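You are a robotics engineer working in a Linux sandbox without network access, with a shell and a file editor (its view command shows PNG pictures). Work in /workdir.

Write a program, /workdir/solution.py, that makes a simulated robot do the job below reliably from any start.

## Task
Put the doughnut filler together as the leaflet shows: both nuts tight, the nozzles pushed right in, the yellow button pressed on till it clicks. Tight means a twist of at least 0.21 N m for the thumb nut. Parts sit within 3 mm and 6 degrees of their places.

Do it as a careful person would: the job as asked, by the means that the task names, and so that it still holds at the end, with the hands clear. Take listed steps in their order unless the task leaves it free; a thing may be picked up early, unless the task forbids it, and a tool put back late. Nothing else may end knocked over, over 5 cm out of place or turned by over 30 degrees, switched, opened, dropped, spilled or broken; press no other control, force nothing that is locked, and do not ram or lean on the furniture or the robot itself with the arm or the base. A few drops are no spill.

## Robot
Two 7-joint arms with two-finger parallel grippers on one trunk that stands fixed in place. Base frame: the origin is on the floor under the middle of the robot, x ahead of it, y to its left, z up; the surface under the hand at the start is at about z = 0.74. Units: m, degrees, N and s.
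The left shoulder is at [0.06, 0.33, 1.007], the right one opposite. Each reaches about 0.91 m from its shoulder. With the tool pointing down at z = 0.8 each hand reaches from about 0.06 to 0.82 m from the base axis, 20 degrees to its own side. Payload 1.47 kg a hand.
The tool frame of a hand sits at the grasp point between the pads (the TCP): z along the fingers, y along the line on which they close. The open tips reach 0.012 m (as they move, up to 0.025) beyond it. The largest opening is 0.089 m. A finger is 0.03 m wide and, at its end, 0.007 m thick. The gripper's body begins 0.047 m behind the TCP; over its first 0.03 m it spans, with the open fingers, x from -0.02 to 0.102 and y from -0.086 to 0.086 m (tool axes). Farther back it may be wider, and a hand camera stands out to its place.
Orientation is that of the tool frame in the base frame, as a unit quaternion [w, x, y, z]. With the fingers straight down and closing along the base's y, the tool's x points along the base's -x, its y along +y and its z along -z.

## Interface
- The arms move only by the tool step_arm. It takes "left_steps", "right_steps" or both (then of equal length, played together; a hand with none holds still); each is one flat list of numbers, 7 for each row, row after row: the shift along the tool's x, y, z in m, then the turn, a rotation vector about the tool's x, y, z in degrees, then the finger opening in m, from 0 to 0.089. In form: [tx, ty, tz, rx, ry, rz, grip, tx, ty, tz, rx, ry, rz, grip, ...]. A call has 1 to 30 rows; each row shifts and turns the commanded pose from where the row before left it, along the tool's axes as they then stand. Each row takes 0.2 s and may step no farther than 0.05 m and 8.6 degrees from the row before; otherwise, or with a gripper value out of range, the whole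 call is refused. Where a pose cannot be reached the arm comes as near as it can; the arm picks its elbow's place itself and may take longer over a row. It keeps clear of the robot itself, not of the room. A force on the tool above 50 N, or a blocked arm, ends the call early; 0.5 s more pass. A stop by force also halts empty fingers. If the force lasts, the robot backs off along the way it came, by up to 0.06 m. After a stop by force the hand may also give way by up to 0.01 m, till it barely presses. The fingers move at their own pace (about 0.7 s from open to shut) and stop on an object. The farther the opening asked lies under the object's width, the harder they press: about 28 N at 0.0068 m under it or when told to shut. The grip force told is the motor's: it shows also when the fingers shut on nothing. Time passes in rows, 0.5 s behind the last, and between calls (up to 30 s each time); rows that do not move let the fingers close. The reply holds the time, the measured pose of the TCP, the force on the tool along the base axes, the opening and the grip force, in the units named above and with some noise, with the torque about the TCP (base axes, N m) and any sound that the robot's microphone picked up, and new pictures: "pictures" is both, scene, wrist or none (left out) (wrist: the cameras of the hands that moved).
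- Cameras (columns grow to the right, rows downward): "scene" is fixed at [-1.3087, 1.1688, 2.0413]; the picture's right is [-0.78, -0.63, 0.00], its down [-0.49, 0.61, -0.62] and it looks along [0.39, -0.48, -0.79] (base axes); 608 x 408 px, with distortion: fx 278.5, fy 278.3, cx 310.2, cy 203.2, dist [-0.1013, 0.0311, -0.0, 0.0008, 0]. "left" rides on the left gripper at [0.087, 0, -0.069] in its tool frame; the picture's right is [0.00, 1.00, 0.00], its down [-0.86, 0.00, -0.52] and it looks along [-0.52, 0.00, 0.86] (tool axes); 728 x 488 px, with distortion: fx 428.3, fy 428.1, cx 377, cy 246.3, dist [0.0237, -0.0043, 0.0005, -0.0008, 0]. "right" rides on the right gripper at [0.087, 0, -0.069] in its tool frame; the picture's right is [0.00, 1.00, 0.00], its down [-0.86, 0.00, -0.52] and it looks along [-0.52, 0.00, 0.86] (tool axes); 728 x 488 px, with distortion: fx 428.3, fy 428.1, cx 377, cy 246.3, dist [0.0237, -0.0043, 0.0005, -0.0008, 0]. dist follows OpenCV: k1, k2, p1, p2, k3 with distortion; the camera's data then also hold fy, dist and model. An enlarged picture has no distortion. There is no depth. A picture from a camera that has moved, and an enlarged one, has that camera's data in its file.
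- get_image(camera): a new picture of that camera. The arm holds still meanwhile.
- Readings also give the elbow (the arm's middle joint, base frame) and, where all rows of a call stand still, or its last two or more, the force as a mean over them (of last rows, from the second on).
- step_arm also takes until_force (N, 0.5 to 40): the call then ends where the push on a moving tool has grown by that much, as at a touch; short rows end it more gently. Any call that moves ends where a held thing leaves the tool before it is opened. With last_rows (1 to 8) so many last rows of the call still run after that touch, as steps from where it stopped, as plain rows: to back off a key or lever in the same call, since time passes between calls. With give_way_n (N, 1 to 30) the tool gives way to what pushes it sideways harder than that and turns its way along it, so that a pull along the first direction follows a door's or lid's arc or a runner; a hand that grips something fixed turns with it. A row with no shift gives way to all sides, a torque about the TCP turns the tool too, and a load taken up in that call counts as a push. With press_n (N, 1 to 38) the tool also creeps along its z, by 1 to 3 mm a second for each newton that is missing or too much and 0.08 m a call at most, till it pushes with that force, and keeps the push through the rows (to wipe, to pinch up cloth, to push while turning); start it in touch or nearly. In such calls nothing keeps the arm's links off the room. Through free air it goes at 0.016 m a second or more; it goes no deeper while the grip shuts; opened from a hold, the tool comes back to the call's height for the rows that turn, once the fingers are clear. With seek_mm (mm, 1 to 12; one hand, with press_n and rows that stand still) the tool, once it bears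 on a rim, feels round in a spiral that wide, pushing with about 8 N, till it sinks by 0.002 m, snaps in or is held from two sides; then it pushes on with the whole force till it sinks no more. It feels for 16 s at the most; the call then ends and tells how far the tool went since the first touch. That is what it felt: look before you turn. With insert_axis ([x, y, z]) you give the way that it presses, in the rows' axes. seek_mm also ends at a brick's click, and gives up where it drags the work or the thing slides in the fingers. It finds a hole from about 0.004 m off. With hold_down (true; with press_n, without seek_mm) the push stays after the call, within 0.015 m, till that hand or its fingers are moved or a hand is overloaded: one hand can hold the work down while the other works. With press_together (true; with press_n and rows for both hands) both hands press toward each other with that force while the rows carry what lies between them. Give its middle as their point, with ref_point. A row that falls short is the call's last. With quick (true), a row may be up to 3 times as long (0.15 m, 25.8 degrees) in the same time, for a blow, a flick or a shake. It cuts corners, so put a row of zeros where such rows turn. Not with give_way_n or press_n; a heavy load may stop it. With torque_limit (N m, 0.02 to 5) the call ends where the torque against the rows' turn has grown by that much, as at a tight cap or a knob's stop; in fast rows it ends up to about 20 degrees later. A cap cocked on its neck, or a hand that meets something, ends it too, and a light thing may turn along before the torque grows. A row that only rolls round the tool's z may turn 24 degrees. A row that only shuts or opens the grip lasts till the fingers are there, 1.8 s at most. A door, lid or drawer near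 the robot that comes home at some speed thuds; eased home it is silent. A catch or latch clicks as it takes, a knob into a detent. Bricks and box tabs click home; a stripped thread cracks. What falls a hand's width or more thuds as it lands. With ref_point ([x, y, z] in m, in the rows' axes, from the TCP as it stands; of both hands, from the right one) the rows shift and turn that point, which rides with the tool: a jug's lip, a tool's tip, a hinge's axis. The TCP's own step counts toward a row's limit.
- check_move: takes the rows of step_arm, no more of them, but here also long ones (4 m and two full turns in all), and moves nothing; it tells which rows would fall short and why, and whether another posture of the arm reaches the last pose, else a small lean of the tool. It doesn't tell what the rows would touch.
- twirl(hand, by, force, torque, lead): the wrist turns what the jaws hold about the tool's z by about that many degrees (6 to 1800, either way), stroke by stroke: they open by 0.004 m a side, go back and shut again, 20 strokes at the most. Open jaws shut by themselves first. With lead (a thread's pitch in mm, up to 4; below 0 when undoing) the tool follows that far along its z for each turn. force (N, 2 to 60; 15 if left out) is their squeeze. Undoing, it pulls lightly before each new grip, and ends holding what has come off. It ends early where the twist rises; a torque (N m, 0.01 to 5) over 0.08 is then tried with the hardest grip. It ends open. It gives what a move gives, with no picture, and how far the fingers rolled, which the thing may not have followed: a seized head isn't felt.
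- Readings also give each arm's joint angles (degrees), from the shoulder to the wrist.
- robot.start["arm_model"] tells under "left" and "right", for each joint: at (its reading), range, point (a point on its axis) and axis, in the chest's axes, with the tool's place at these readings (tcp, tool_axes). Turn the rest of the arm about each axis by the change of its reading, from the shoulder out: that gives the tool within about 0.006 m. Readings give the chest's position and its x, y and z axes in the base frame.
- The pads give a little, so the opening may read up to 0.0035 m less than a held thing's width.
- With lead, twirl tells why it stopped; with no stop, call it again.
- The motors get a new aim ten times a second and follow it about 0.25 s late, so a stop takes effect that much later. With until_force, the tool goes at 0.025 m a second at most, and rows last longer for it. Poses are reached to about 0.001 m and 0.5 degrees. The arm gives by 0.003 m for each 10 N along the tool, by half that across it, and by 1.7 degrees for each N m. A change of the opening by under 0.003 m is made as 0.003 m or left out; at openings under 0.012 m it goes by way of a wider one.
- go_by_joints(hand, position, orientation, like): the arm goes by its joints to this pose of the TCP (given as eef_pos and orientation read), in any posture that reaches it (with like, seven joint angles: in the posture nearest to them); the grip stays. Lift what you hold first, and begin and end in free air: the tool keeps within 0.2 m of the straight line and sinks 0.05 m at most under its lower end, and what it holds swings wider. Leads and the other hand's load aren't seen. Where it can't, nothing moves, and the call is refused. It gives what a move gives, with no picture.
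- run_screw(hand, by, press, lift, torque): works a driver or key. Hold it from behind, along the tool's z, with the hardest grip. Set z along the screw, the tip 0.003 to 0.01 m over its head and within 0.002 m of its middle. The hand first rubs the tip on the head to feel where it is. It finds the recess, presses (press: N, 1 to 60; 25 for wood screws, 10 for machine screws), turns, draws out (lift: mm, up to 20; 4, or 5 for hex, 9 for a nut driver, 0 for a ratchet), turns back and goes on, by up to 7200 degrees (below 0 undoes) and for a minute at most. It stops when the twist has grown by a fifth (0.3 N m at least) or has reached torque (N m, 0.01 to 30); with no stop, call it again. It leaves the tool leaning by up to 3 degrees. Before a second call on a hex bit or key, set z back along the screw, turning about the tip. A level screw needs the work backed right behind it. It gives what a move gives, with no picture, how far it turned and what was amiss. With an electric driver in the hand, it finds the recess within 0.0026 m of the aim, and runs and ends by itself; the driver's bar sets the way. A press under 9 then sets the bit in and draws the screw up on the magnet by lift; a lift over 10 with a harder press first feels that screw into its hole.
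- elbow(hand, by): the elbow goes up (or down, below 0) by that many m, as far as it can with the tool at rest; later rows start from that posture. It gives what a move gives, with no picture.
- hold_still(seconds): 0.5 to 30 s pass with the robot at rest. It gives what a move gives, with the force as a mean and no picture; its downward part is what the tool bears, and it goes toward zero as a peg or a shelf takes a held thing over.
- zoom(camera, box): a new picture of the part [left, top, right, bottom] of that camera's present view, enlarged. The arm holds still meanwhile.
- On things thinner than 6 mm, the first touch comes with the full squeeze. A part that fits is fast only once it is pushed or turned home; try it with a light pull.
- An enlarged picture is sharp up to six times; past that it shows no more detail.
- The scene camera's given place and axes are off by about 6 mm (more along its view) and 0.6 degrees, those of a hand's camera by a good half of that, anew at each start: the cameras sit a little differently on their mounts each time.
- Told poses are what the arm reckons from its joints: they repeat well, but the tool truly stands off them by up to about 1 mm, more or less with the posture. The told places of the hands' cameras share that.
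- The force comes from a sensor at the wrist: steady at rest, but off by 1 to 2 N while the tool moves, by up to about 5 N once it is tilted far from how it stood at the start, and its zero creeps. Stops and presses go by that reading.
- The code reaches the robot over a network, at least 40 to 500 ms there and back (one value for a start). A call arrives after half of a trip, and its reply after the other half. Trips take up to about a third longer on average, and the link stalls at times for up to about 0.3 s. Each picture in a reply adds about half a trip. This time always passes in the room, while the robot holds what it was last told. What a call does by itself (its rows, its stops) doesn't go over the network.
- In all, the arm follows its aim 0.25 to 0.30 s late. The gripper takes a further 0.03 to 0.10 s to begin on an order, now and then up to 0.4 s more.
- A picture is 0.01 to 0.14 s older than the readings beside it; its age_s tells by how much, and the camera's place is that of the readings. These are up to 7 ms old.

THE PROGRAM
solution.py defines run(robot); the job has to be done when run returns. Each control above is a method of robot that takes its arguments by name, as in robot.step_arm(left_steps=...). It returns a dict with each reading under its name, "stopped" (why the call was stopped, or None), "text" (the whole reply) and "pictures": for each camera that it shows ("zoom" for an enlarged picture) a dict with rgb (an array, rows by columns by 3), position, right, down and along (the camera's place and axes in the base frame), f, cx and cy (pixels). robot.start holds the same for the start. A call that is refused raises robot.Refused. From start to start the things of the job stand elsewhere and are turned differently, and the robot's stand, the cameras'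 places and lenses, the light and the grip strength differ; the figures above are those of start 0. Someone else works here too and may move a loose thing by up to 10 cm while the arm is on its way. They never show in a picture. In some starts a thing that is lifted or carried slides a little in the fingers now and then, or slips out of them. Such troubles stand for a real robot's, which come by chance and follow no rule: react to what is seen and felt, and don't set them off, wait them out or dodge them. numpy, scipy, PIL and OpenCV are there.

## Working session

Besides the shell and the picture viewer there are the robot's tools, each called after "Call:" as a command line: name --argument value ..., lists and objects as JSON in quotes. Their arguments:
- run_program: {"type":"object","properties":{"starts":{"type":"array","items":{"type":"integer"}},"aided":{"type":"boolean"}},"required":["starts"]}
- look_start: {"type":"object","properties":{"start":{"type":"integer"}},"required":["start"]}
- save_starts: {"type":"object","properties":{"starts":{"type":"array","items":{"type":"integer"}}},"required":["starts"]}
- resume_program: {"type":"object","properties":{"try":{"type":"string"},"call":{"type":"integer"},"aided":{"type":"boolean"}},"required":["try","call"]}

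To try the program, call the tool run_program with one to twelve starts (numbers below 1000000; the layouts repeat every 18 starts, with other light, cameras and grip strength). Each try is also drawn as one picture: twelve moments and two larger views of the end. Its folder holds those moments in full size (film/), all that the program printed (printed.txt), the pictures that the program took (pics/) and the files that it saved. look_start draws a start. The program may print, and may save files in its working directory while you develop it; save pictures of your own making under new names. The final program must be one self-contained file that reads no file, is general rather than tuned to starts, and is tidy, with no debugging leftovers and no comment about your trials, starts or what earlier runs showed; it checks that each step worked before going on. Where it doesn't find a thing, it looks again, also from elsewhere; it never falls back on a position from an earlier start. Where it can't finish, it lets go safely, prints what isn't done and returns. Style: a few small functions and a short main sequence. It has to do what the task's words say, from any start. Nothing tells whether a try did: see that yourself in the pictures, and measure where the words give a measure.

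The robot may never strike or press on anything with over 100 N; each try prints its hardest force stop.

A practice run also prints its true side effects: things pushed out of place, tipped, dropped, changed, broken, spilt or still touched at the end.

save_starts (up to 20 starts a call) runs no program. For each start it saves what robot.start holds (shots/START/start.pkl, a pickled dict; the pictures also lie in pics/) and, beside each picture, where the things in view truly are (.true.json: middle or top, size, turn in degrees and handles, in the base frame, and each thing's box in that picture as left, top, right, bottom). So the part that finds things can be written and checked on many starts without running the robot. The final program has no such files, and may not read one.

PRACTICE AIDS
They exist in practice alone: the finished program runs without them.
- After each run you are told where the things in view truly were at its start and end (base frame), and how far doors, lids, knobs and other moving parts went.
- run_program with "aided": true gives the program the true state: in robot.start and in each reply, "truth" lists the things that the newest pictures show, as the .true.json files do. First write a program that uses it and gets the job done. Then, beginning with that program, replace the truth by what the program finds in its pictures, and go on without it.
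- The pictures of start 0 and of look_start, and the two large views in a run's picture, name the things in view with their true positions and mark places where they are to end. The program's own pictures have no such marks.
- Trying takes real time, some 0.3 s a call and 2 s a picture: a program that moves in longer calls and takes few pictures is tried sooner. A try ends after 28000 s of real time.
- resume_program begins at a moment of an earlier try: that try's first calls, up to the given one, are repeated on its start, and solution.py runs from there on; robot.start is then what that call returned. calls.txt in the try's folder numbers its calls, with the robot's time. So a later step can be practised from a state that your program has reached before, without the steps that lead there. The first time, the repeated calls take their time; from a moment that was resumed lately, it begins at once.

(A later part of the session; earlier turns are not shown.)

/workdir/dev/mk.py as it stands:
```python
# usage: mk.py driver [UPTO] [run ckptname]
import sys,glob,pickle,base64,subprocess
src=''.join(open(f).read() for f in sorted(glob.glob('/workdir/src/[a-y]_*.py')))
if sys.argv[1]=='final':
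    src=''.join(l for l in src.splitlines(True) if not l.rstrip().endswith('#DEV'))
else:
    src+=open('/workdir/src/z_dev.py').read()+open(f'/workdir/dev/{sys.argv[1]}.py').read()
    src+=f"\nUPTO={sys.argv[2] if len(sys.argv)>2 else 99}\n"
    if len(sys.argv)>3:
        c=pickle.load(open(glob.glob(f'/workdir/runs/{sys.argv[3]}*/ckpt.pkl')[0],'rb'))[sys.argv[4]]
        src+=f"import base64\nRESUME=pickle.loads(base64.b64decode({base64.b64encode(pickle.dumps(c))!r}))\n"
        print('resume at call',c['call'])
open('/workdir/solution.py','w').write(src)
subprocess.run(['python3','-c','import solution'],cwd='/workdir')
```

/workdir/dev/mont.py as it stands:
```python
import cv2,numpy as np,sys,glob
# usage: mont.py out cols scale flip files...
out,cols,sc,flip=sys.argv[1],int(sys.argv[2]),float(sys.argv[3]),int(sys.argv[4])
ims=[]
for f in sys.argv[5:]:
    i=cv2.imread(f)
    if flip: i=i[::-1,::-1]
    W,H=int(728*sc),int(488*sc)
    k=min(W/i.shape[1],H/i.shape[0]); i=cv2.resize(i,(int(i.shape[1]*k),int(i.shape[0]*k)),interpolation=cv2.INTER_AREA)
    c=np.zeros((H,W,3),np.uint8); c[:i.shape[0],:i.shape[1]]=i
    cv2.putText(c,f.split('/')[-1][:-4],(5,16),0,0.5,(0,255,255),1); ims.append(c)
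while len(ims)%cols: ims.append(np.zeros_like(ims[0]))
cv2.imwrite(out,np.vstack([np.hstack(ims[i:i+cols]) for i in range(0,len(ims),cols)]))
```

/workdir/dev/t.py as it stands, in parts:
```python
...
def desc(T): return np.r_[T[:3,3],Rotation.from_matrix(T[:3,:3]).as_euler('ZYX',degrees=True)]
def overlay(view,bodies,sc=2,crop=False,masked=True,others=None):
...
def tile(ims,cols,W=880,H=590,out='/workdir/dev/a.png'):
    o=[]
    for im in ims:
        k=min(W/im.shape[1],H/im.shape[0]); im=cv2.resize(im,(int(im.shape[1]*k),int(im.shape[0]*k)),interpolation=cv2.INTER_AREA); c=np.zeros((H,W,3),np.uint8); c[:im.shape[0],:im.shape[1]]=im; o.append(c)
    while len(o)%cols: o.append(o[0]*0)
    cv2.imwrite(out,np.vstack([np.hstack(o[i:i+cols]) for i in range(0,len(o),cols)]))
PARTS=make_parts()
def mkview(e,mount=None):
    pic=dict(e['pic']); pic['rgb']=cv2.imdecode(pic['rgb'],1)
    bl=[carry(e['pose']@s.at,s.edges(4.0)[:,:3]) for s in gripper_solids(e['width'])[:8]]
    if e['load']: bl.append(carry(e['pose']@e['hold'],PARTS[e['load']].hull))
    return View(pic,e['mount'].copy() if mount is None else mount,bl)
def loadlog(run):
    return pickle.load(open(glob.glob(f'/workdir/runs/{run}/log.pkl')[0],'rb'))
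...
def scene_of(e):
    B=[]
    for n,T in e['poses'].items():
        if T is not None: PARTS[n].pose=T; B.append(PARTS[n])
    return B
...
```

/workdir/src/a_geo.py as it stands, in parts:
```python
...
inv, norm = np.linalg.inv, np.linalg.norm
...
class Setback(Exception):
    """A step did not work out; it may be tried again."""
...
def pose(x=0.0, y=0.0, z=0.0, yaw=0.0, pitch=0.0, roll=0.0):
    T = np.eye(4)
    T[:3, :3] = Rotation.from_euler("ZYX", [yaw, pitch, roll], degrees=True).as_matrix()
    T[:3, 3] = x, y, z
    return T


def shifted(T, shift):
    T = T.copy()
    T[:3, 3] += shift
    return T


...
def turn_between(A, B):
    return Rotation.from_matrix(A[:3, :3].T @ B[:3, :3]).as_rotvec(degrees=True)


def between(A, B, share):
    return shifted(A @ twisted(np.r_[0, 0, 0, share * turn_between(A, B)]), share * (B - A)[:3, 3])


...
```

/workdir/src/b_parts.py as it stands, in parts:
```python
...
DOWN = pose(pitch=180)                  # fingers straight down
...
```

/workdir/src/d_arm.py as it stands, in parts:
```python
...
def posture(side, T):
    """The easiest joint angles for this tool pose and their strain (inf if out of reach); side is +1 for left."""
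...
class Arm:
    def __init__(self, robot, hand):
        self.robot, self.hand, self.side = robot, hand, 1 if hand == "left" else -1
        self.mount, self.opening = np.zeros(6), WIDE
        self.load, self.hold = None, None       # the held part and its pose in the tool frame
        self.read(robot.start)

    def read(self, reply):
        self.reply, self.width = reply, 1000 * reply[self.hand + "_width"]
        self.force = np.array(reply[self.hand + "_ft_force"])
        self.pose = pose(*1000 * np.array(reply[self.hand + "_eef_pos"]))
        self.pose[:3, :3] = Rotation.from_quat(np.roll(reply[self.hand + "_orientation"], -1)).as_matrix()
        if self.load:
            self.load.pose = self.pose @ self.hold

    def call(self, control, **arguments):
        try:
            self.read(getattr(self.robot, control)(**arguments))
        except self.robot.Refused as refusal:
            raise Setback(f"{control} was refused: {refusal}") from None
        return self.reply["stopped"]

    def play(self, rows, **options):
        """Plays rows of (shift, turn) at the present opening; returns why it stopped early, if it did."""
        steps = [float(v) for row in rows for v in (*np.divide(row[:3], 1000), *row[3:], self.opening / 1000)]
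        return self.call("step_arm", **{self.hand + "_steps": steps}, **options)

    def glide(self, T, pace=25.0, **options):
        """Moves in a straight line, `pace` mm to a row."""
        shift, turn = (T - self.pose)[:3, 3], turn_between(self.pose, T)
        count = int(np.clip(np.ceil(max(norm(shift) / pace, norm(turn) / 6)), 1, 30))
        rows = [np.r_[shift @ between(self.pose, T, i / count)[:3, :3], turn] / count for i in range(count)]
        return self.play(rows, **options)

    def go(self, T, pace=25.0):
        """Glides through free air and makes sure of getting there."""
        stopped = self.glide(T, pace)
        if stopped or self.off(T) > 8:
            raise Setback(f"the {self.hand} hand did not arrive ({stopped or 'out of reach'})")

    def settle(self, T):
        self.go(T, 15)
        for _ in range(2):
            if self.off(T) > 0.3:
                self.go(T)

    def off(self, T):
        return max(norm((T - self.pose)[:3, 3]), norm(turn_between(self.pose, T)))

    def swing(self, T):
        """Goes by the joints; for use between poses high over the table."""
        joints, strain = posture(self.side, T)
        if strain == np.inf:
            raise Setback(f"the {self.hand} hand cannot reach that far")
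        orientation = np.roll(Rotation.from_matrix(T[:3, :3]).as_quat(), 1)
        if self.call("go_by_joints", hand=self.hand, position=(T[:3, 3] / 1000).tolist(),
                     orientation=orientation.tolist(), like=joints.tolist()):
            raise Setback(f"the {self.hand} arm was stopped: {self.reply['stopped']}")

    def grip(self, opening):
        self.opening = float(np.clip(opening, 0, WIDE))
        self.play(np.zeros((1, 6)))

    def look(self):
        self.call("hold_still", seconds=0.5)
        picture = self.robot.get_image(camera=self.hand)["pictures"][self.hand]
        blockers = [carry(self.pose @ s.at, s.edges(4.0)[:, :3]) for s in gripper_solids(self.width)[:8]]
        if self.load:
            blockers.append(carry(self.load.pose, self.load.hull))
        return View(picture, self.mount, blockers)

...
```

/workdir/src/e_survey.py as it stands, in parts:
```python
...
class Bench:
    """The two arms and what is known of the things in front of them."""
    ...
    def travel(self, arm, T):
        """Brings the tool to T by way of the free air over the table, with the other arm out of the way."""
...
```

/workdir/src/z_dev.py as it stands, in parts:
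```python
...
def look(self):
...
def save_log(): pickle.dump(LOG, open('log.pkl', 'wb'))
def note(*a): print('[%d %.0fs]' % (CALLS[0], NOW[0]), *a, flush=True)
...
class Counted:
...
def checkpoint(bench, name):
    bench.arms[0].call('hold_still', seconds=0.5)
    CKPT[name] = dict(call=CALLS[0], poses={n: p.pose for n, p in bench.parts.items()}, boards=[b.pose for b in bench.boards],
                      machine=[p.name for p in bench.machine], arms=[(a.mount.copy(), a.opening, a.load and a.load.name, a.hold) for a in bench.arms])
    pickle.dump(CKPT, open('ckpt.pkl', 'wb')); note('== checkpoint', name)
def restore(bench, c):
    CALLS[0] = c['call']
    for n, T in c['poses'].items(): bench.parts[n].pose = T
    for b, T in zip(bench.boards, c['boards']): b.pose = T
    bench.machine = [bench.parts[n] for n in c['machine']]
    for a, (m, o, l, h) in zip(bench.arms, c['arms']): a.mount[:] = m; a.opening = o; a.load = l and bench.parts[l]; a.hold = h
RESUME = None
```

```bash
cd /workdir && cat > dev/pr.sh <<'EOF'
#!/bin/bash
# short form of a run's prints
grep -vE '^(left|right|chest)[_ ]|^time_s' /workdir/runs/$1*/printed.txt | sed -E 's/; the commanded pose[^s]*(still|as far along as the tool got|is now the measured one)?//; s/the force on the tool changed by as much as was asked/FORCE/; s/ now lies on the row.s line, as far along as the tool got//' | cut -c1-${2:-220}
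EOF
chmod +x dev/pr.sh; dev/pr.sh 013; ls runs
```

```text
[47 100s] == checkpoint pan
[51 106s] pick pan left view 0 q 0.70 moved [-0.81  0.47 -0.   -0.02 -0.    0.  ]
[54 111s]   gripped 56.0 24.4 force [-0.2 -0.2  0. ] off [-0.62 -0.96  0.71  0.37 -0.08 -0.24]
[55 112s]   lifted 56.0 force [-0.2  0.4 -1. ]
[63 124s]   machine views [1, 2] q 0.66 moved [-0.36  1.02  0.17 -0.03  0.   -0.  ]
[63 124s]   hold view 2 q 0.76 slid [-2.1  -0.21  2.13 -0.01 -0.19 -0.05]
[67 129s]   lowered stopped in row 7 (left hand): FORCEs on the row's line, as far along as the tool got short 2.7 force [-0.2 -0.4  0.5] off [-0.88  0.77 -2.7   0.16  0.54 -0.13]
[68 135s]   sought time_s: 135.0
the left tool went since the first touch: [-0.0001, -0.0006, -0.0053]
stopped in row 2 (left hand): it sank and bears again, or is held from two sides short -3.1 off [-0.89  0.05  3.1   0.24 -0.84 -0.21]
[72 139s]   placed view 3 q 0.63 moved [ 2.64  0.3   0.   -0.73 -0.    0.  ]
[73 140s] == checkpoint block
[78 150s] pick block left view 4 q 0.04 moved [-2.6  -3.77 -0.    1.33 -0.    0.  ]
[85 165s]   find block [5, 6] 0.86 0.81 [592.69 342.28 762.   -90.94  -0.    -0.  ]
[85 165s]   find block [5, 6] 0.78 0.72 [592.7  342.28 762.    89.06  -0.    -0.  ]
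[85 165s]   find block [5, 6] 0.68 0.81 [592.69 342.28 762.   -90.95  -0.    -0.  ]
[85 165s]   find block [5, 6] 0.61 0.72 [592.7  342.26 762.    89.06  -0.    -0.  ]
[85 165s]   find block [5, 6] 0.53 0.80 [592.69 342.27 762.   -90.94  -0.    -0.  ]
[89 178s] pick block left view 7 q 0.84 moved [ 0.14 -0.08  0.   -0.01 -0.    0.  ]
[92 182s]   gripped 56.0 27.8 force [-0.1  0.   0.1] off [-0.36 -0.35  0.79  0.04  0.11  0.12]
[93 184s]   lifted 56.0 force [-0.3  0.5 -5.9]
[101 193s]   machine views [8, 9] q 0.52 moved [ 0.19 -0.06 -0.28 -0.14 -0.    0.  ]
[101 193s]   hold view 9 q 0.71 slid [ 0.12 -0.15  0.49  0.03  0.22 -0.01]
[105 202s]   lowered None short -0.2 force [ 0.5  0.4 -4.9] off [-0.6  -0.1   0.08  0.23  0.3  -0.04]
[109 206s]   placed view 10 q 0.80 moved [ 0.78 -0.1  -0.   -0.29 -0.    0.  ]
[110 208s] == checkpoint valve
[116 222s] pick valve right view 11 q 0.70 moved [-0.16 -0.03 -0.    0.    0.   -0.  ]
[119 227s]   gripped 12.0 20.2 force [-0.4  0.   0.3] off [-0.19  0.62  0.22  0.11  0.1   0.06]
[120 228s]   lifted 12.0 force [-0.6 -0.2  0.1]
[128 239s]   machine views [12, 13] q 0.61 moved [ 0.5  -0.48  0.03  0.09 -0.   -0.  ]
[128 239s]   host q 0.71 moved [ 0.37 -0.41  0.03  0.07 -0.   -0.  ]
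[128 239s]   hold view 13 q 0.28 slid [ 2.69  0.39  0.02 -0.04 -5.76 -0.15]
[132 246s]   lowered stopped in row 12 (right hand): FORCEs on the row's line, as far along as the tool got short 0.2 force [-0.2  0.   0.6] off [-0.59  0.21 -0.29  0.02  0.4  -0.1 ]
[136 249s]   placed view 14 q 0.64 moved [ 1.22  0.17 -0.    0.    0.    0.  ]
[137 251s] == checkpoint sleeve
[142 257s] pick sleeve right view 15 q 0.59 moved [-0.23 -0.11 -0.    0.    0.    0.  ]
[145 262s]   gripped 24.400000000000002 22.2 force [-0.3 -0.6  0.2] off [-0.33  0.11 -0.12 -0.28 -0.02  0.26]
[146 263s]   lifted 24.400000000000002 force [-0.3 -0.3 -0.1]
[154 274s]   machine views [16, 17] q 0.65 moved [ 0.11 -0.24 -0.22  0.1  -0.   -0.  ]
[154 274s]   host q 0.68 moved [ 0.07 -0.18 -0.22  0.11 -0.   -0.  ]
[154 274s]   hold view 17 q 0.43 slid [-2.    0.12  0.63  0.    1.24 -0.12]
[158 279s]   lowered stopped in row 7 (right hand): FORCEs on the row's line, as far along as the tool got short 15.1 force [-0.6 -0.4  0.3] off [  0.32  -0.4  -15.11  -0.38   0.1    0.17]
[159 285s]   sought time_s: 284.7
the right tool went since the first touch: [-0.0023, -0.0003, -0.0143]
stopped in row 2 (right hand): it sank and bears again, or is held from two sides short 0.9 off [-1.35 -1.27 -0.86 -0.26  0.74 -0.12]
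[163 288s]   placed view 18 q 0.65 moved [ 0.54  1.65 -0.    0.    0.   -0.  ]
[164 290s] == checkpoint gasket
[170 302s] pick gasket left view 19 q 0.78 moved [ 0.01  0.97  0.    0.14 -0.    0.  ]
[173 307s]   gripped 52.0 22.2 force [-0.4 -0.6  2. ] off [ 0.14  0.64 -0.89  0.08  0.49 -0.32]
[174 308s]   lifted 52.0 force [-0.7 -0.1 -0.7]
[182 318s]   machine views [20, 21] q 0.47 moved [-0.62  0.57  0.64 -0.16  0.    0.  ]
[182 318s]   hold view 21 q 0.69 slid [ 0.36  0.78 -0.4   0.1  -0.1  -0.14]
[186 324s]   lowered stopped in row 12 (left hand): FORCEs on the row's line, as far along as the tool got short 13.0 force [-0.7  0.   0.4] off [ -0.72   0.6  -12.96   0.11  -0.03  -0.23]
[187 334s]   sought time_s: 334.5
the left tool went since the first touch: [-0.0012, 0.0013, -0.0052]
stopped in row 2 (left hand): it sank and bears again, or is held from two sides short 7.9 off [ 0.65 -0.79 -7.85  0.28 -1.25 -1.11]
Traceback (most recent call last):
  File "solution.py", line 1013, in run
    install(bench,step)
    ~~~~~~~^^^^^^^^^^^^
  File "solution.py", line 939, in install
    raise Setback(f"the {part.name} did not go in")
<run_path>.Setback: the gasket did not go in
[187 334s] SETBACK the gasket did not go in
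002_start1
003_start2
004_start2
005_start13
006_start13
007_start13
008_start13
009_start13
010_start1
010_start11
010_start4
010_start8
011_start13
012_start13
013_start13
```

```bash
cd /workdir && cat >> dev/t.py <<'EOF'
def show2(run,items,cols=3,W=620,H=520,sc=4,nxt=1):
    """items: (index, names); held parts are drawn unmasked"""
    L=loadlog(run); ims=[]
    for i,names in items:
        e=L[i]; v=mkview(e); later=L[min(i+nxt,len(L)-1)]; B=scene_of(later if nxt else e)
        held=e['load'] in names
        if e['load']: PARTS[e['load']].pose=e['pose']@e['hold']
        im=overlay(v,[b for b in B if b.name in names],sc,True,masked=not held,others=B).copy()
        k=min(W/im.shape[1],H/im.shape[0]); cv2.putText(im,str(i),(10,int(30/k)),0,1/k,(0,255,255),int(2/k)+1); ims.append(im)
    tile(ims,cols,W,H)
EOF
python3 -c "
exec(open('dev/t.py').read())
show2('013_start13',[(11,['valve']),(13,['valve']),(15,['sleeve']),(17,['sleeve']),(2,['pan']),(21,['gasket'])],nxt=0)"
```

```text
(no output)
```

View /workdir/dev/a.png

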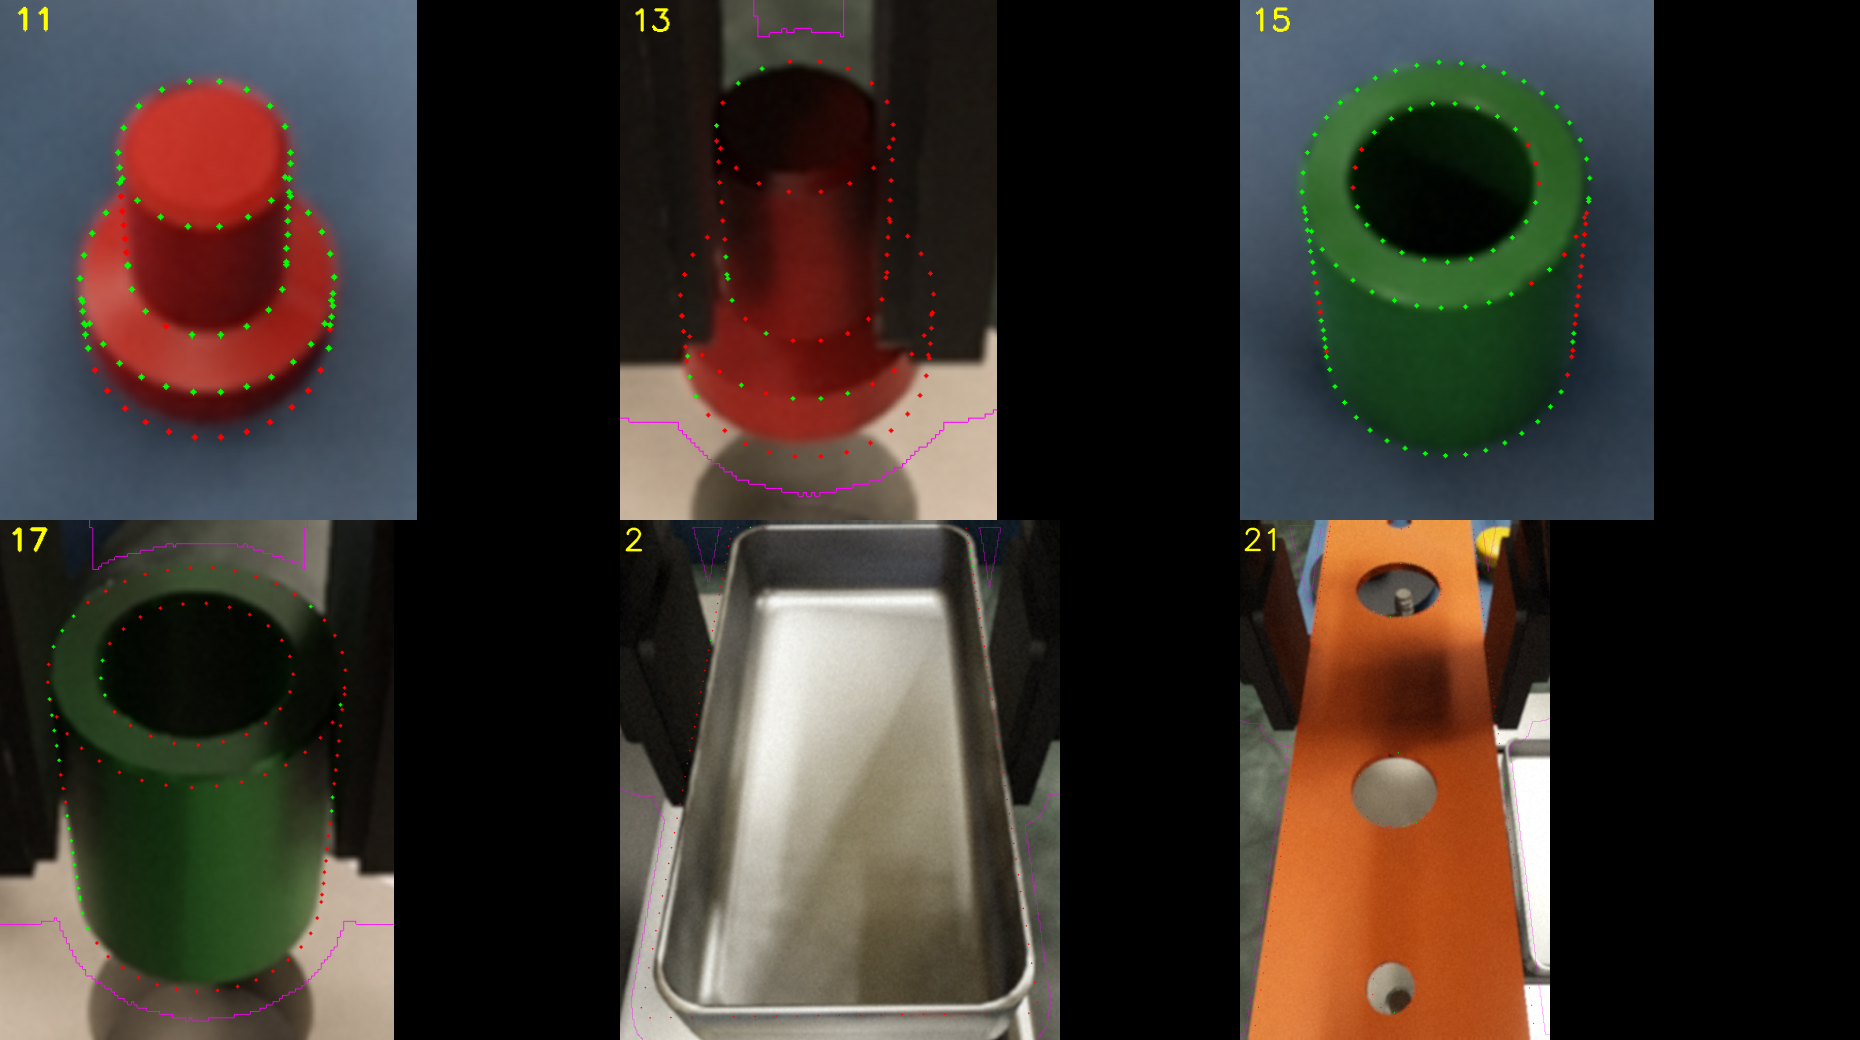

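```bash
cd /workdir && ls runs/013_start13/film runs/013_start13/pics | head -60; python3 -c "
exec(open('dev/t.py').read())
show2('013_start13',[(14,['valve','block']),(18,['sleeve','block','valve']),(20,['sleeve','block','valve','base']),(19,['gasket'])],cols=2,W=950,H=700,nxt=0,sc=3)"
```

```text
runs/013_start13/film:
00_77s.png
01_105s.png
02_118s.png
03_135s.png
04_150s.png
05_175s.png
06_196s.png
07_219s.png
08_247s.png
09_274s.png
10_305s.png
11_335s.png

runs/013_start13/pics:
065_left.json
065_left.png
075_left.json
075_left.png
079_left.json
079_left.png
090_left.json
090_left.png
098_left.json
098_left.png
103_left.json
103_left.png
106_left.json
106_left.png
111_left.json
111_left.png
120_left.json
120_left.png
124_left.json
124_left.png
134_left.json
134_left.png
142_right.json
142_right.png
151_right.json
151_right.png
155_right.json
155_right.png
164_right.json
164_right.png
170_right.json
170_right.png
179_right.json
179_right.png
183_right.json
183_right.png
194_right.json
194_right.png
201_left.json
201_left.png
210_left.json
210_left.png
214_left.json
214_left.png
```

View /workdir/dev/a.png

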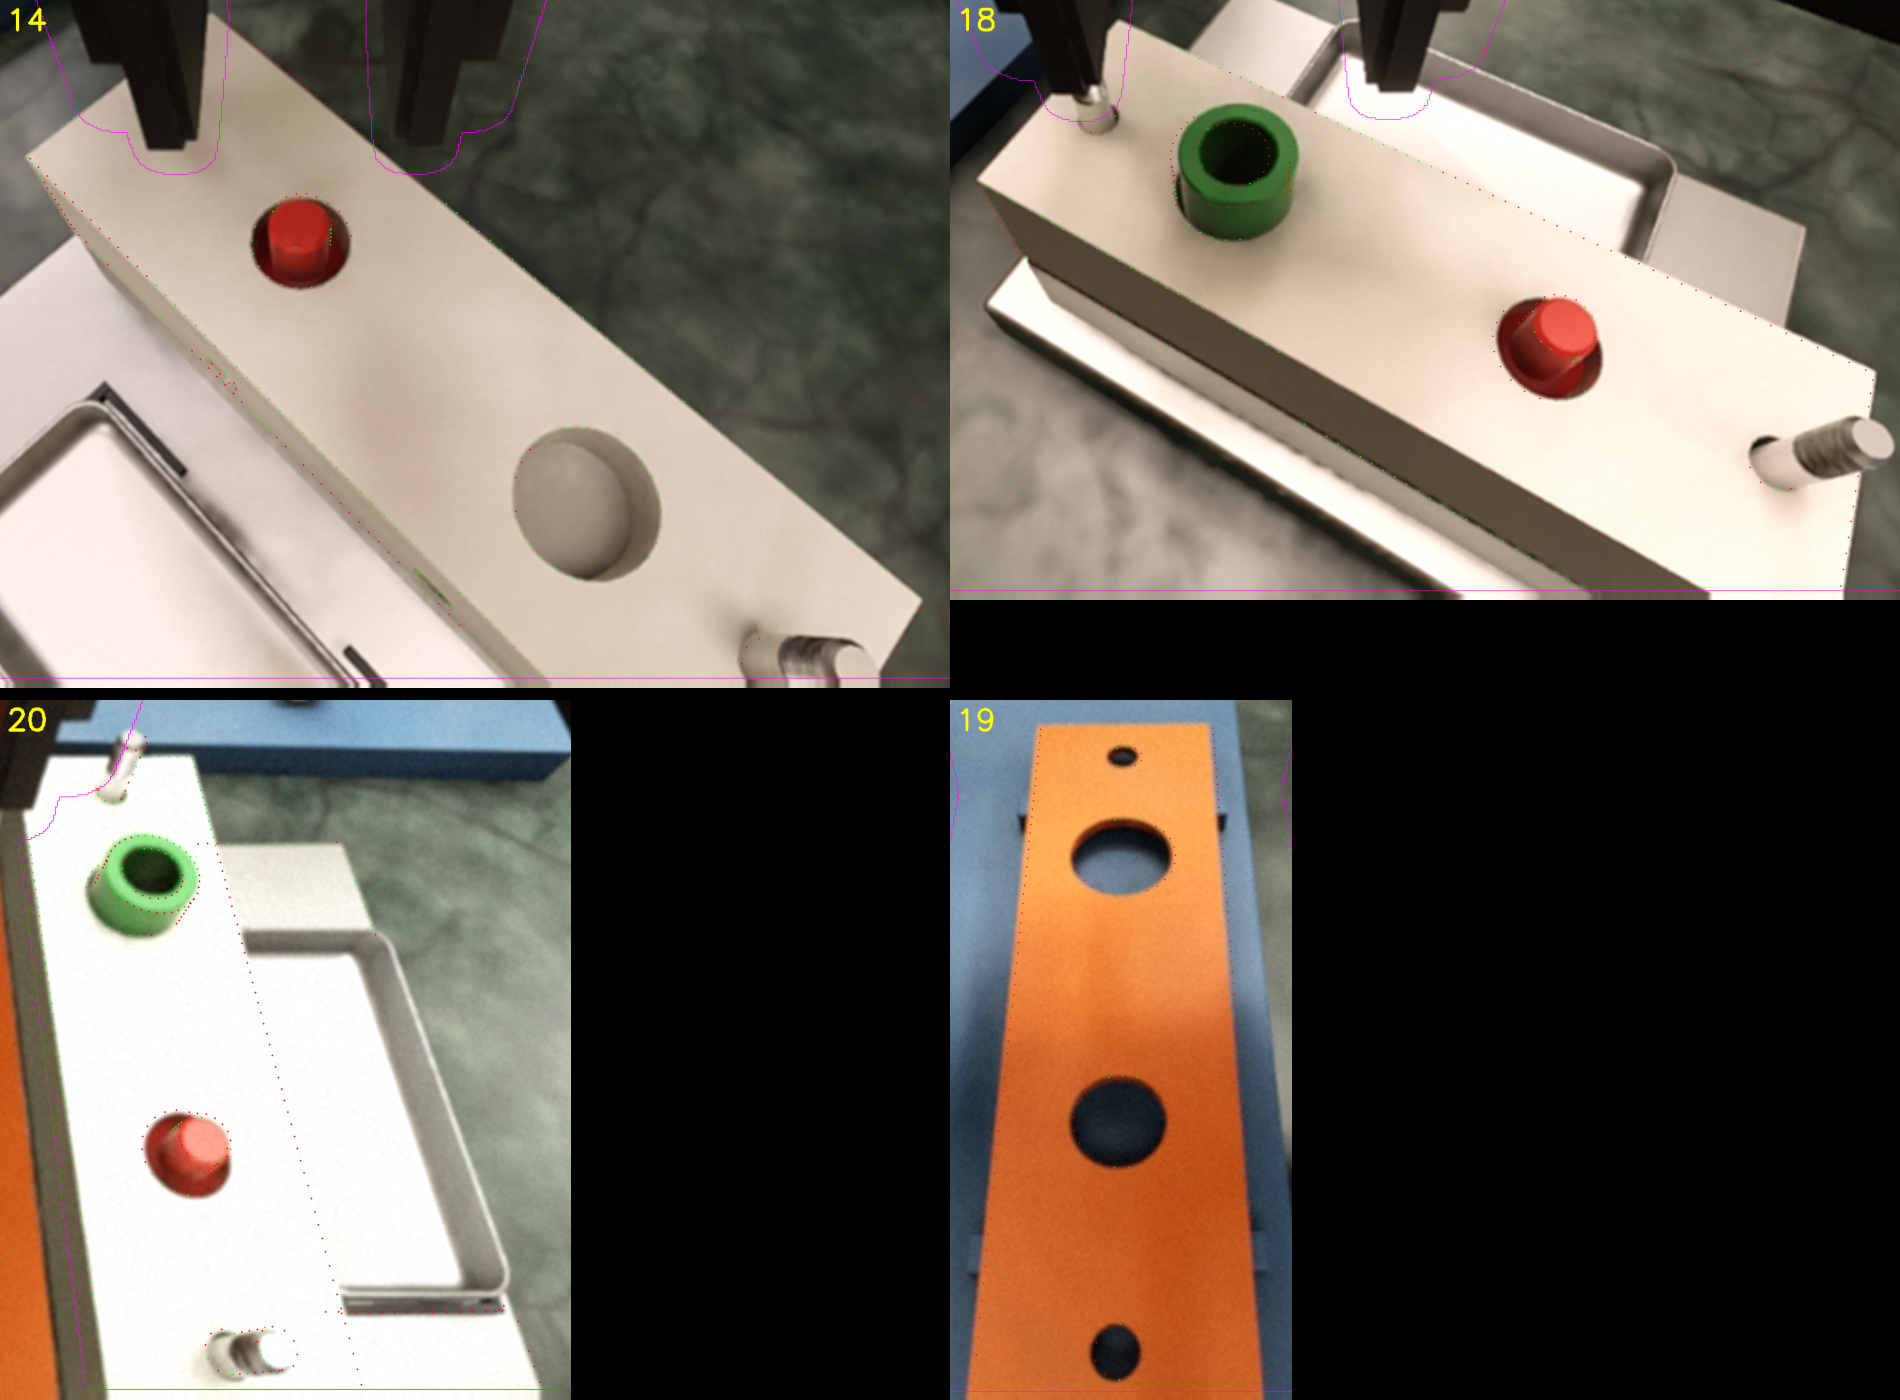

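```bash
cd /workdir && cat > dev/r3.py <<'EOF'
def run(robot):
    bench=Bench(Counted(robot))
    try:
        restore(bench,RESUME)
        for arm,T in ((bench.arms[0],pose(490,0,1000,90)@DOWN),(bench.arms[1],pose(650,-100,1000,20)@DOWN)):
            bench.travel(arm,T); note('swung',desc(inv(T)@arm.pose))
            for k in range(3): arm.call('hold_still',seconds=1); note(' hold',desc(inv(T)@arm.pose))
            for d,n in ((20,1),(2,1),(2,1),(2,1),(2,1),(2,4),(2,4),(0,5),(0,5),(-10,2),(10,1),(2,1),(2,1)):
                arm.play([[0,0,d,0,0,0]]*n); T=T@pose(z=d*n); note(' z',d,n,desc(inv(T)@arm.pose))
            for d in (0.3,0.3,0.3,0.3,-0.3,-0.3,-0.3,-0.3):
                arm.play([[d,0,0,0,0,0]]); T=T@pose(d); note(' x',d,desc(inv(T)@arm.pose))
            for d in (0.3,0.3,0.3,0.3,-0.3,-0.3,-0.3,-0.3):
                arm.play([[0,d,1,0,0,0]]); T=T@pose(0,d,1); note(' y,z',d,desc(inv(T)@arm.pose))
            for k in range(3):
                arm.play([[0,0,2,0,0,0]]*2,until_force=6); T=T@pose(z=4); note(' uf',desc(inv(T)@arm.pose))
    except Setback as e: traceback.print_exc(); note('SETBACK',e)
    finally: save_log()
EOF
python3 dev/mk.py r3 99 011_start13 pan
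```

```text
resume at call 46
```

Call:
resume_program --try "011_start13" --call 46

```text
start 13: the program ran to its end; ended at 178 s after 74 calls; force stops 0; side effects: none; picture: runs/014_start13/film.png
truly, at the start (base frame, m): doughnut filler base middle [0.451, -0.006, 0.804], turned -89.0 degrees; drip pan middle [0.289, -0.245, 0.772], turned -91.0 degrees; pump block middle [0.56, 0.329, 0.783], turned -91.0 degrees; green sleeve middle [0.364, -0.376, 0.778], turned -91.0 degrees; gasket middle [0.372, 0.332, 0.771], turned -91.0 degrees; head plate middle [0.464, 0.331, 0.782], turned -91.0 degrees; custard hopper middle [0.519, -0.37, 0.817], turned -91.0 degrees; hopper lid middle [0.522, -0.23, 0.78], turned -91.0 degrees; plunger middle [0.425, -0.328, 0.792], turned -91.0 degrees; filling nozzle middle [0.641, 0.398, 0.779], turned -1.0 degrees; filling nozzle middle [0.639, 0.27, 0.779], turned -1.0 degrees; thumb nut middle [0.367, -0.206, 0.77], turned -91.0 degrees; thumb nut middle [0.366, -0.281, 0.77], turned -91.0 degrees; plunger button middle [0.425, -0.248, 0.776], turned -91.0 degrees; drying board middle [0.415, -0.298, 0.751], turned -91.0 degrees; drying board middle [0.5, 0.33, 0.761], turned -91.0 degrees
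truly, at the end (base frame, m): doughnut filler base middle [0.451, -0.006, 0.804], turned -89.0 degrees; drip pan middle [0.289, -0.245, 0.772], turned -91.0 degrees; pump block middle [0.56, 0.329, 0.783], turned -91.0 degrees; gasket middle [0.372, 0.332, 0.771], turned -91.0 degrees; head plate middle [0.464, 0.331, 0.782], turned -91.0 degrees; plunger middle [0.425, -0.328, 0.792], turned -91.0 degrees; filling nozzle middle [0.641, 0.398, 0.779], turned -1.0 degrees; filling nozzle middle [0.639, 0.27, 0.779], turned -1.0 degrees; drying board middle [0.415, -0.298, 0.751], turned -91.0 degrees; checked napkin middle [0.392, 0.583, 0.758], its own corners [[0.468, 0.646, 0.741], [0.397, 0.59, 0.741], [0.441, 0.477, 0.741], [0.281, 0.631, 0.741]], 29% lying open; drying board middle [0.5, 0.33, 0.761], turned -91.0 degrees
9s]  y,z 0.3 [0.1  0.1  0.   0.16 0.08 0.24]
[75 130s]  y,z 0.3 [-0.2  -0.3   0.2   0.16  0.08  0.24]
[76 130s]  y,z -0.3 [0.1  0.   0.2  0.16 0.08 0.24]
[77 131s]  y,z -0.3 [ 0.1   0.4   0.3   0.16 -0.    0.16]
[78 132s]  y,z -0.3 [ 0.1  -0.2   0.4   0.16 -0.    0.16]
[79 133s]  y,z -0.3 [ 0.3  -0.4   0.1   0.16  0.08  0.24]
[80 134s]  uf [ 0.1   0.2   0.2   0.16 -0.    0.16]
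[81 135s]  uf [ 0.2  -0.3   0.5   0.16 -0.    0.16]
[82 136s]  uf [ 0.2  -0.2  -0.2   0.16 -0.    0.16]
[85 142s] swung [ 0.15  0.16  0.7  -0.15  0.11 -0.02]
[86 144s]  hold [ 0.2  -0.25  0.2  -0.04 -0.02 -0.11]
[87 146s]  hold [ 0.2  -0.25  0.2  -0.04 -0.02 -0.11]
[88 147s]  hold [ 0.2  -0.25  0.2  -0.04 -0.02 -0.11]
[89 148s]  z 20 1 [-0.35  0.09 -0.5   0.08 -0.02 -0.11]
[90 149s]  z 2 1 [-0.35  0.09  0.3  -0.04 -0.02 -0.11]
[91 150s]  z 2 1 [-0.54  0.02  0.4  -0.04 -0.02 -0.11]
[92 151s]  z 2 1 [-0.26  0.12 -0.4  -0.04 -0.02 -0.11]
[93 152s]  z 2 1 [-0.48  0.15 -0.1  -0.04 -0.02 -0.11]
[94 153s]  z 2 4 [-0.36  0.4  -0.3  -0.04 -0.02 -0.11]
[95 154s]  z 2 4 [ 0.03 -0.09  0.7  -0.04 -0.02 -0.11]
[96 156s]  z 0 5 [-0.03 -0.22  0.2  -0.04 -0.02 -0.11]
[97 158s]  z 0 5 [-0.03 -0.22  0.2  -0.04 -0.02 -0.11]
[98 159s]  z -10 2 [-0.12 -0.26  0.3  -0.04 -0.02 -0.11]
[99 160s]  z 10 1 [ 0.49  0.71  0.1  -0.04 -0.02 -0.11]
[100 160s]  z 2 1 [-0.47 -0.17  0.1  -0.04 -0.02 -0.11]
[101 161s]  z 2 1 [-0.53 -0.3   0.4  -0.04 -0.02 -0.11]
[102 162s]  x 0.3 [ 0.2   0.39  0.3  -0.04 -0.02 -0.11]
[103 163s]  x 0.3 [-0.1   0.39  0.3  -0.04 -0.02 -0.11]
[104 164s]  x 0.3 [ 0.06 -0.29  0.6  -0.04 -0.02 -0.11]
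[105 165s]  x 0.3 [-0.28 -0.2   0.5  -0.04 -0.02 -0.11]
[106 165s]  x -0.3 [ 0.02 -0.2   0.5  -0.04 -0.02 -0.11]
[107 166s]  x -0.3 [ 0.32 -0.2   0.5  -0.04 -0.02 -0.11]
[108 167s]  x -0.3 [ 0.62 -0.2   0.5  -0.04 -0.02 -0.11]
[109 168s]  x -0.3 [ 0.33  0.55  0.3  -0.04 -0.02 -0.11]
[110 169s]  y,z 0.3 [ 0.33  0.25 -0.7  -0.04 -0.02 -0.11]
[111 170s]  y,z 0.3 [ 0.36  0.17  0.3  -0.04 -0.02 -0.11]
[112 170s]  y,z 0.3 [ 0.3  -0.26  0.4  -0.04 -0.02 -0.11]
[113 171s]  y,z 0.3 [ 0.19  0.04 -0.3  -0.04 -0.02 -0.11]
[114 172s]  y,z -0.3 [ 0.03  0.49 -0.5  -0.04 -0.02 -0.11]
[115 173s]  y,z -0.3 [ 0.56 -0.08 -0.3  -0.04 -0.02 -0.11]
[116 174s]  y,z -0.3 [-0.22 -0.27 -0.2  -0.04 -0.02 -0.11]
[117 175s]  y,z -0.3 [-0.28 -0.1  -0.3  -0.04 -0.02 -0.11]
[118 176s]  uf [ 0.21 -0.56 -0.1   0.08 -0.02 -0.11]
[119 177s]  uf [ 0.23 -0.34 -0.2  -0.04 -0.02 -0.11]
[120 178s]  uf [ 0.07 -0.19  0.7  -0.04 -0.02 -0.11]
```

```bash
cd /workdir; dev/pr.sh 014 | head -40
```

```text
[47 101s] swung [0.4  0.2  0.2  0.16 0.08 0.08]
[48 102s]  hold [0.   0.1  0.2  0.16 0.08 0.24]
[49 104s]  hold [0.   0.1  0.2  0.16 0.08 0.24]
[50 106s]  hold [0.   0.1  0.2  0.16 0.08 0.24]
[51 106s]  z 20 1 [ 0.2  -0.4  -0.2   0.16  0.08  0.24]
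[52 107s]  z 2 1 [-0.8   0.    0.2   0.16 -0.    0.16]
[53 108s]  z 2 1 [-0.5  -0.2   0.2   0.16 -0.    0.16]
[54 109s]  z 2 1 [-0.4  -0.3   0.3   0.16  0.08  0.24]
[55 110s]  z 2 1 [-0.4  -0.5  -0.2   0.16  0.08  0.24]
[56 111s]  z 2 4 [-0.3  -0.2   0.    0.16 -0.    0.16]
[57 113s]  z 2 4 [-0.4  -0.3  -0.4   0.16  0.08  0.24]
[58 114s]  z 0 5 [-0.5  -0.2  -0.4   0.16  0.08  0.24]
[59 116s]  z 0 5 [-0.5  -0.3  -0.4   0.16  0.08  0.24]
[60 117s]  z -10 2 [-0.8   0.1  -0.4   0.16  0.08  0.24]
[61 118s]  z 10 1 [-0.3  -0.1   0.4   0.16 -0.    0.16]
[62 119s]  z 2 1 [-0.5  -0.2   0.6   0.16 -0.    0.16]
[63 119s]  z 2 1 [-0.4  -0.1  -0.2   0.16 -0.    0.16]
[64 120s]  x 0.3 [-0.7  -0.1  -0.3   0.16  0.08  0.24]
[65 121s]  x 0.3 [ 0.2   0.   -0.4   0.16 -0.    0.16]
[66 122s]  x 0.3 [-0.2   0.   -0.4   0.16  0.08  0.24]
[67 123s]  x 0.3 [-0.5   0.   -0.4   0.16  0.08  0.24]
[68 124s]  x -0.3 [-0.2   0.   -0.4   0.16  0.08  0.24]
[69 124s]  x -0.3 [ 0.1   0.   -0.4   0.16  0.08  0.24]
[70 125s]  x -0.3 [ 0.4   0.   -0.4   0.16  0.08  0.24]
[71 126s]  x -0.3 [-0.7  -0.1  -0.3   0.16  0.08  0.24]
[72 127s]  y,z 0.3 [-0.6  -0.7  -0.3   0.16 -0.    0.16]
[73 128s]  y,z 0.3 [ 0.3   0.4  -0.2   0.16  0.08  0.24]
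[74 129s]  y,z 0.3 [0.1  0.1  0.   0.16 0.08 0.24]
[75 130s]  y,z 0.3 [-0.2  -0.3   0.2   0.16  0.08  0.24]
[76 130s]  y,z -0.3 [0.1  0.   0.2  0.16 0.08 0.24]
[77 131s]  y,z -0.3 [ 0.1   0.4   0.3   0.16 -0.    0.16]
[78 132s]  y,z -0.3 [ 0.1  -0.2   0.4   0.16 -0.    0.16]
[79 133s]  y,z -0.3 [ 0.3  -0.4   0.1   0.16  0.08  0.24]
[80 134s]  uf [ 0.1   0.2   0.2   0.16 -0.    0.16]
[81 135s]  uf [ 0.2  -0.3   0.5   0.16 -0.    0.16]
[82 136s]  uf [ 0.2  -0.2  -0.2   0.16 -0.    0.16]
[85 142s] swung [ 0.15  0.16  0.7  -0.15  0.11 -0.02]
[86 144s]  hold [ 0.2  -0.25  0.2  -0.04 -0.02 -0.11]
[87 146s]  hold [ 0.2  -0.25  0.2  -0.04 -0.02 -0.11]
[88 147s]  hold [ 0.2  -0.25  0.2  -0.04 -0.02 -0.11]
```

```bash
cd /workdir && python3 - <<'EOF'
def sub(f,a,b):
    s=open(f).read(); assert s.count(a)==1,(f,a,s.count(a)); open(f,'w').write(s.replace(a,b))
f='src/d_arm.py'
sub(f,'''        self.read(robot.start)
''','''        self.read(robot.start)
        self.aim = self.pose                    # the commanded pose
''')
sub(f,'''    def call(self, control, **arguments):
        try:
            self.read(getattr(self.robot, control)(**arguments))
        except self.robot.Refused as refusal:
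            raise Setback(f"{control} was refused: {refusal}") from None
        return self.reply["stopped"]

    def play(self, rows, **options):
        """Plays rows of (shift, turn) at the present opening; returns why it stopped early, if it did."""
        steps = [float(v) for row in rows for v in (*np.divide(row[:3], 1000), *row[3:], self.opening / 1000)]
        return self.call("step_arm", **{self.hand + "_steps": steps}, **options)

    def glide(self, T, pace=25.0, **options):
        """Moves in a straight line, `pace` mm to a row."""
        shift, turn = (T - self.pose)[:3, 3], turn_between(self.pose, T)
        count = int(np.clip(np.ceil(max(norm(shift) / pace, norm(turn) / 6)), 1, 30))
        rows = [np.r_[shift @ between(self.pose, T, i / count)[:3, :3], turn] / count for i in range(count)]
        return self.play(rows, **options)
''','''    def call(self, control, aim=None, **arguments):
        """Works a control that is meant to end at `aim`; returns why it stopped early, if it did."""
        try:
            self.read(getattr(self.robot, control)(**arguments))
        except self.robot.Refused as refusal:
            raise Setback(f"{control} was refused: {refusal}") from None
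        self.aim = self.pose if aim is None or self.reply["stopped"] or self.off(aim) > 8 else aim
        return self.reply["stopped"]

    def play(self, rows, aim=None, **options):
        """Plays rows of (shift, turn) at the present opening."""
        steps = [float(v) for row in rows for v in (*np.divide(row[:3], 1000), *row[3:], self.opening / 1000)]
        return self.call("step_arm", aim, **{self.hand + "_steps": steps}, **options)

    def glide(self, T, pace=25.0, **options):
        """Moves in a straight line, `pace` mm to a row."""
        shift, turn = (T - self.aim)[:3, 3], turn_between(self.aim, T)
        count = int(np.clip(np.ceil(max(norm(shift) / pace, norm(turn) / 6)), 1, 30))
        rows = [np.r_[shift @ between(self.aim, T, i / count)[:3, :3], turn] / count for i in range(count)]
        return self.play(rows, T, **options)
''')
sub(f,'''    def settle(self, T):
        self.go(T, 15)
        for _ in range(2):
            if self.off(T) > 0.3:
                self.go(T)

''','')
sub(f,'self.call("go_by_joints", hand','self.call("go_by_joints", T, hand')
sub(f,'self.play(np.zeros((1, 6)))','self.play(np.zeros((1, 6)), self.aim)')
sub(f,'self.call("hold_still", seconds=0.5)','self.call("hold_still", self.aim, seconds=0.5)')
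sub('src/z_dev.py',"call('hold_still', seconds=0.5)","call('hold_still', bench.arms[0].aim, seconds=0.5)")
EOF
cat > dev/r3.py <<'EOF'
def run(robot):
    bench=Bench(Counted(robot))
    try:
        restore(bench,RESUME)
        L,R=bench.arms; L.opening=44
        B=bench.parts['base'].pose
        for k,(yaw,pitch) in enumerate(((0,50),)):
            pass
        T=pose(470,-150,880,80)@pose(pitch=-45)@DOWN
        for yaw in (0,180):
            T=pose(490,-130,900,90)@pose(pitch=-50)@pose(yaw=yaw)@DOWN
            note(posture(-1,T))
        T=pose(490,-150,900,90)@pose(pitch=-35)@pose(yaw=0)@DOWN
        R.swing(shifted(T,[0,-80,130])); R.go(T); R.look()
        L.grip(68); R.look()
        L.go(L.aim@pose(z=-50),12); L.look(); R.look()
    except Setback as e: traceback.print_exc(); note('SETBACK',e)
    finally: save_log()
EOF
python3 dev/mk.py r3 99 013_start13 gasket; tail -3 runs/013_start13/calls.txt
```

```text
resume at call 164
185 321.1 s step_arm
186 324.2 s step_arm
187 334.5 s step_arm
```

Call:
resume_program --try "013_start13" --call 187

```text
start 13: the program ran to its end; ended at 349 s after 12 calls; force stops 0; side effects: none; picture: runs/015_start13/film.png
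truly, at the start (base frame, m): doughnut filler base middle [0.451, -0.006, 0.804], turned -89.0 degrees; drip pan middle [0.289, -0.245, 0.772], turned -91.0 degrees; pump block middle [0.56, 0.329, 0.783], turned -91.0 degrees; green sleeve middle [0.364, -0.376, 0.778], turned -91.0 degrees; gasket middle [0.372, 0.332, 0.771], turned -91.0 degrees; head plate middle [0.464, 0.331, 0.782], turned -91.0 degrees; custard hopper middle [0.519, -0.37, 0.817], turned -91.0 degrees; hopper lid middle [0.522, -0.23, 0.78], turned -91.0 degrees; plunger middle [0.425, -0.328, 0.792], turned -91.0 degrees; filling nozzle middle [0.641, 0.398, 0.779], turned -1.0 degrees; filling nozzle middle [0.639, 0.27, 0.779], turned -1.0 degrees; thumb nut middle [0.367, -0.206, 0.77], turned -91.0 degrees; thumb nut middle [0.366, -0.281, 0.77], turned -91.0 degrees; plunger button middle [0.425, -0.248, 0.776], turned -91.0 degrees; drying board middle [0.415, -0.298, 0.751], turned -91.0 degrees; drying board middle [0.5, 0.33, 0.761], turned -91.0 degrees
truly, at the end (base frame, m): doughnut filler base middle [0.451, -0.006, 0.804], turned -89.0 degrees; drip pan middle [0.41, -0.006, 0.778], turned 90.0 degrees; pump block middle [0.49, -0.005, 0.821], turned -89.0 degrees; red valve middle [0.489, 0.028, 0.839], turned -165.0 degrees; green sleeve middle [0.491, -0.045, 0.842], turned 75.0 degrees; gasket middle [0.49, -0.006, 0.843], turned -89.0 degrees; head plate middle [0.464, 0.331, 0.782], turned -91.0 degrees; custard hopper middle [0.519, -0.37, 0.817], turned -91.0 degrees; hopper lid middle [0.522, -0.23, 0.78], turned -91.0 degrees; plunger middle [0.425, -0.328, 0.792], turned -91.0 degrees; filling nozzle middle [0.642, 0.398, 0.779], turned -1.0 degrees;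 filling nozzle middle [0.64, 0.27, 0.779], turned -1.0 degrees; plunger button middle [0.425, -0.248, 0.776], turned -91.0 degrees; drying board middle [0.415, -0.298, 0.751], turned -91.0 degrees; drying board middle [0.5, 0.33, 0.761], turned -91.0 degrees
[164 0s] (array([ 21.97,   6.19, -16.16, 131.19,  65.02,  59.49,  52.  ]), np.float64(1.2468987397113838))
[164 0s] (array([  21.97,    6.19,  -16.16,  131.19,   65.02,   59.49, -128.  ]), np.float64(1.246898739711392))
```

```bash
cd /workdir; python3 dev/mont.py dev/a.png 2 1.3 1 runs/015_start13/pics/*.png; ls runs/015_start13/pics/
```

```text
226_right.json
226_right.png
229_right.json
229_right.png
232_left.json
232_left.png
234_right.json
234_right.png
```

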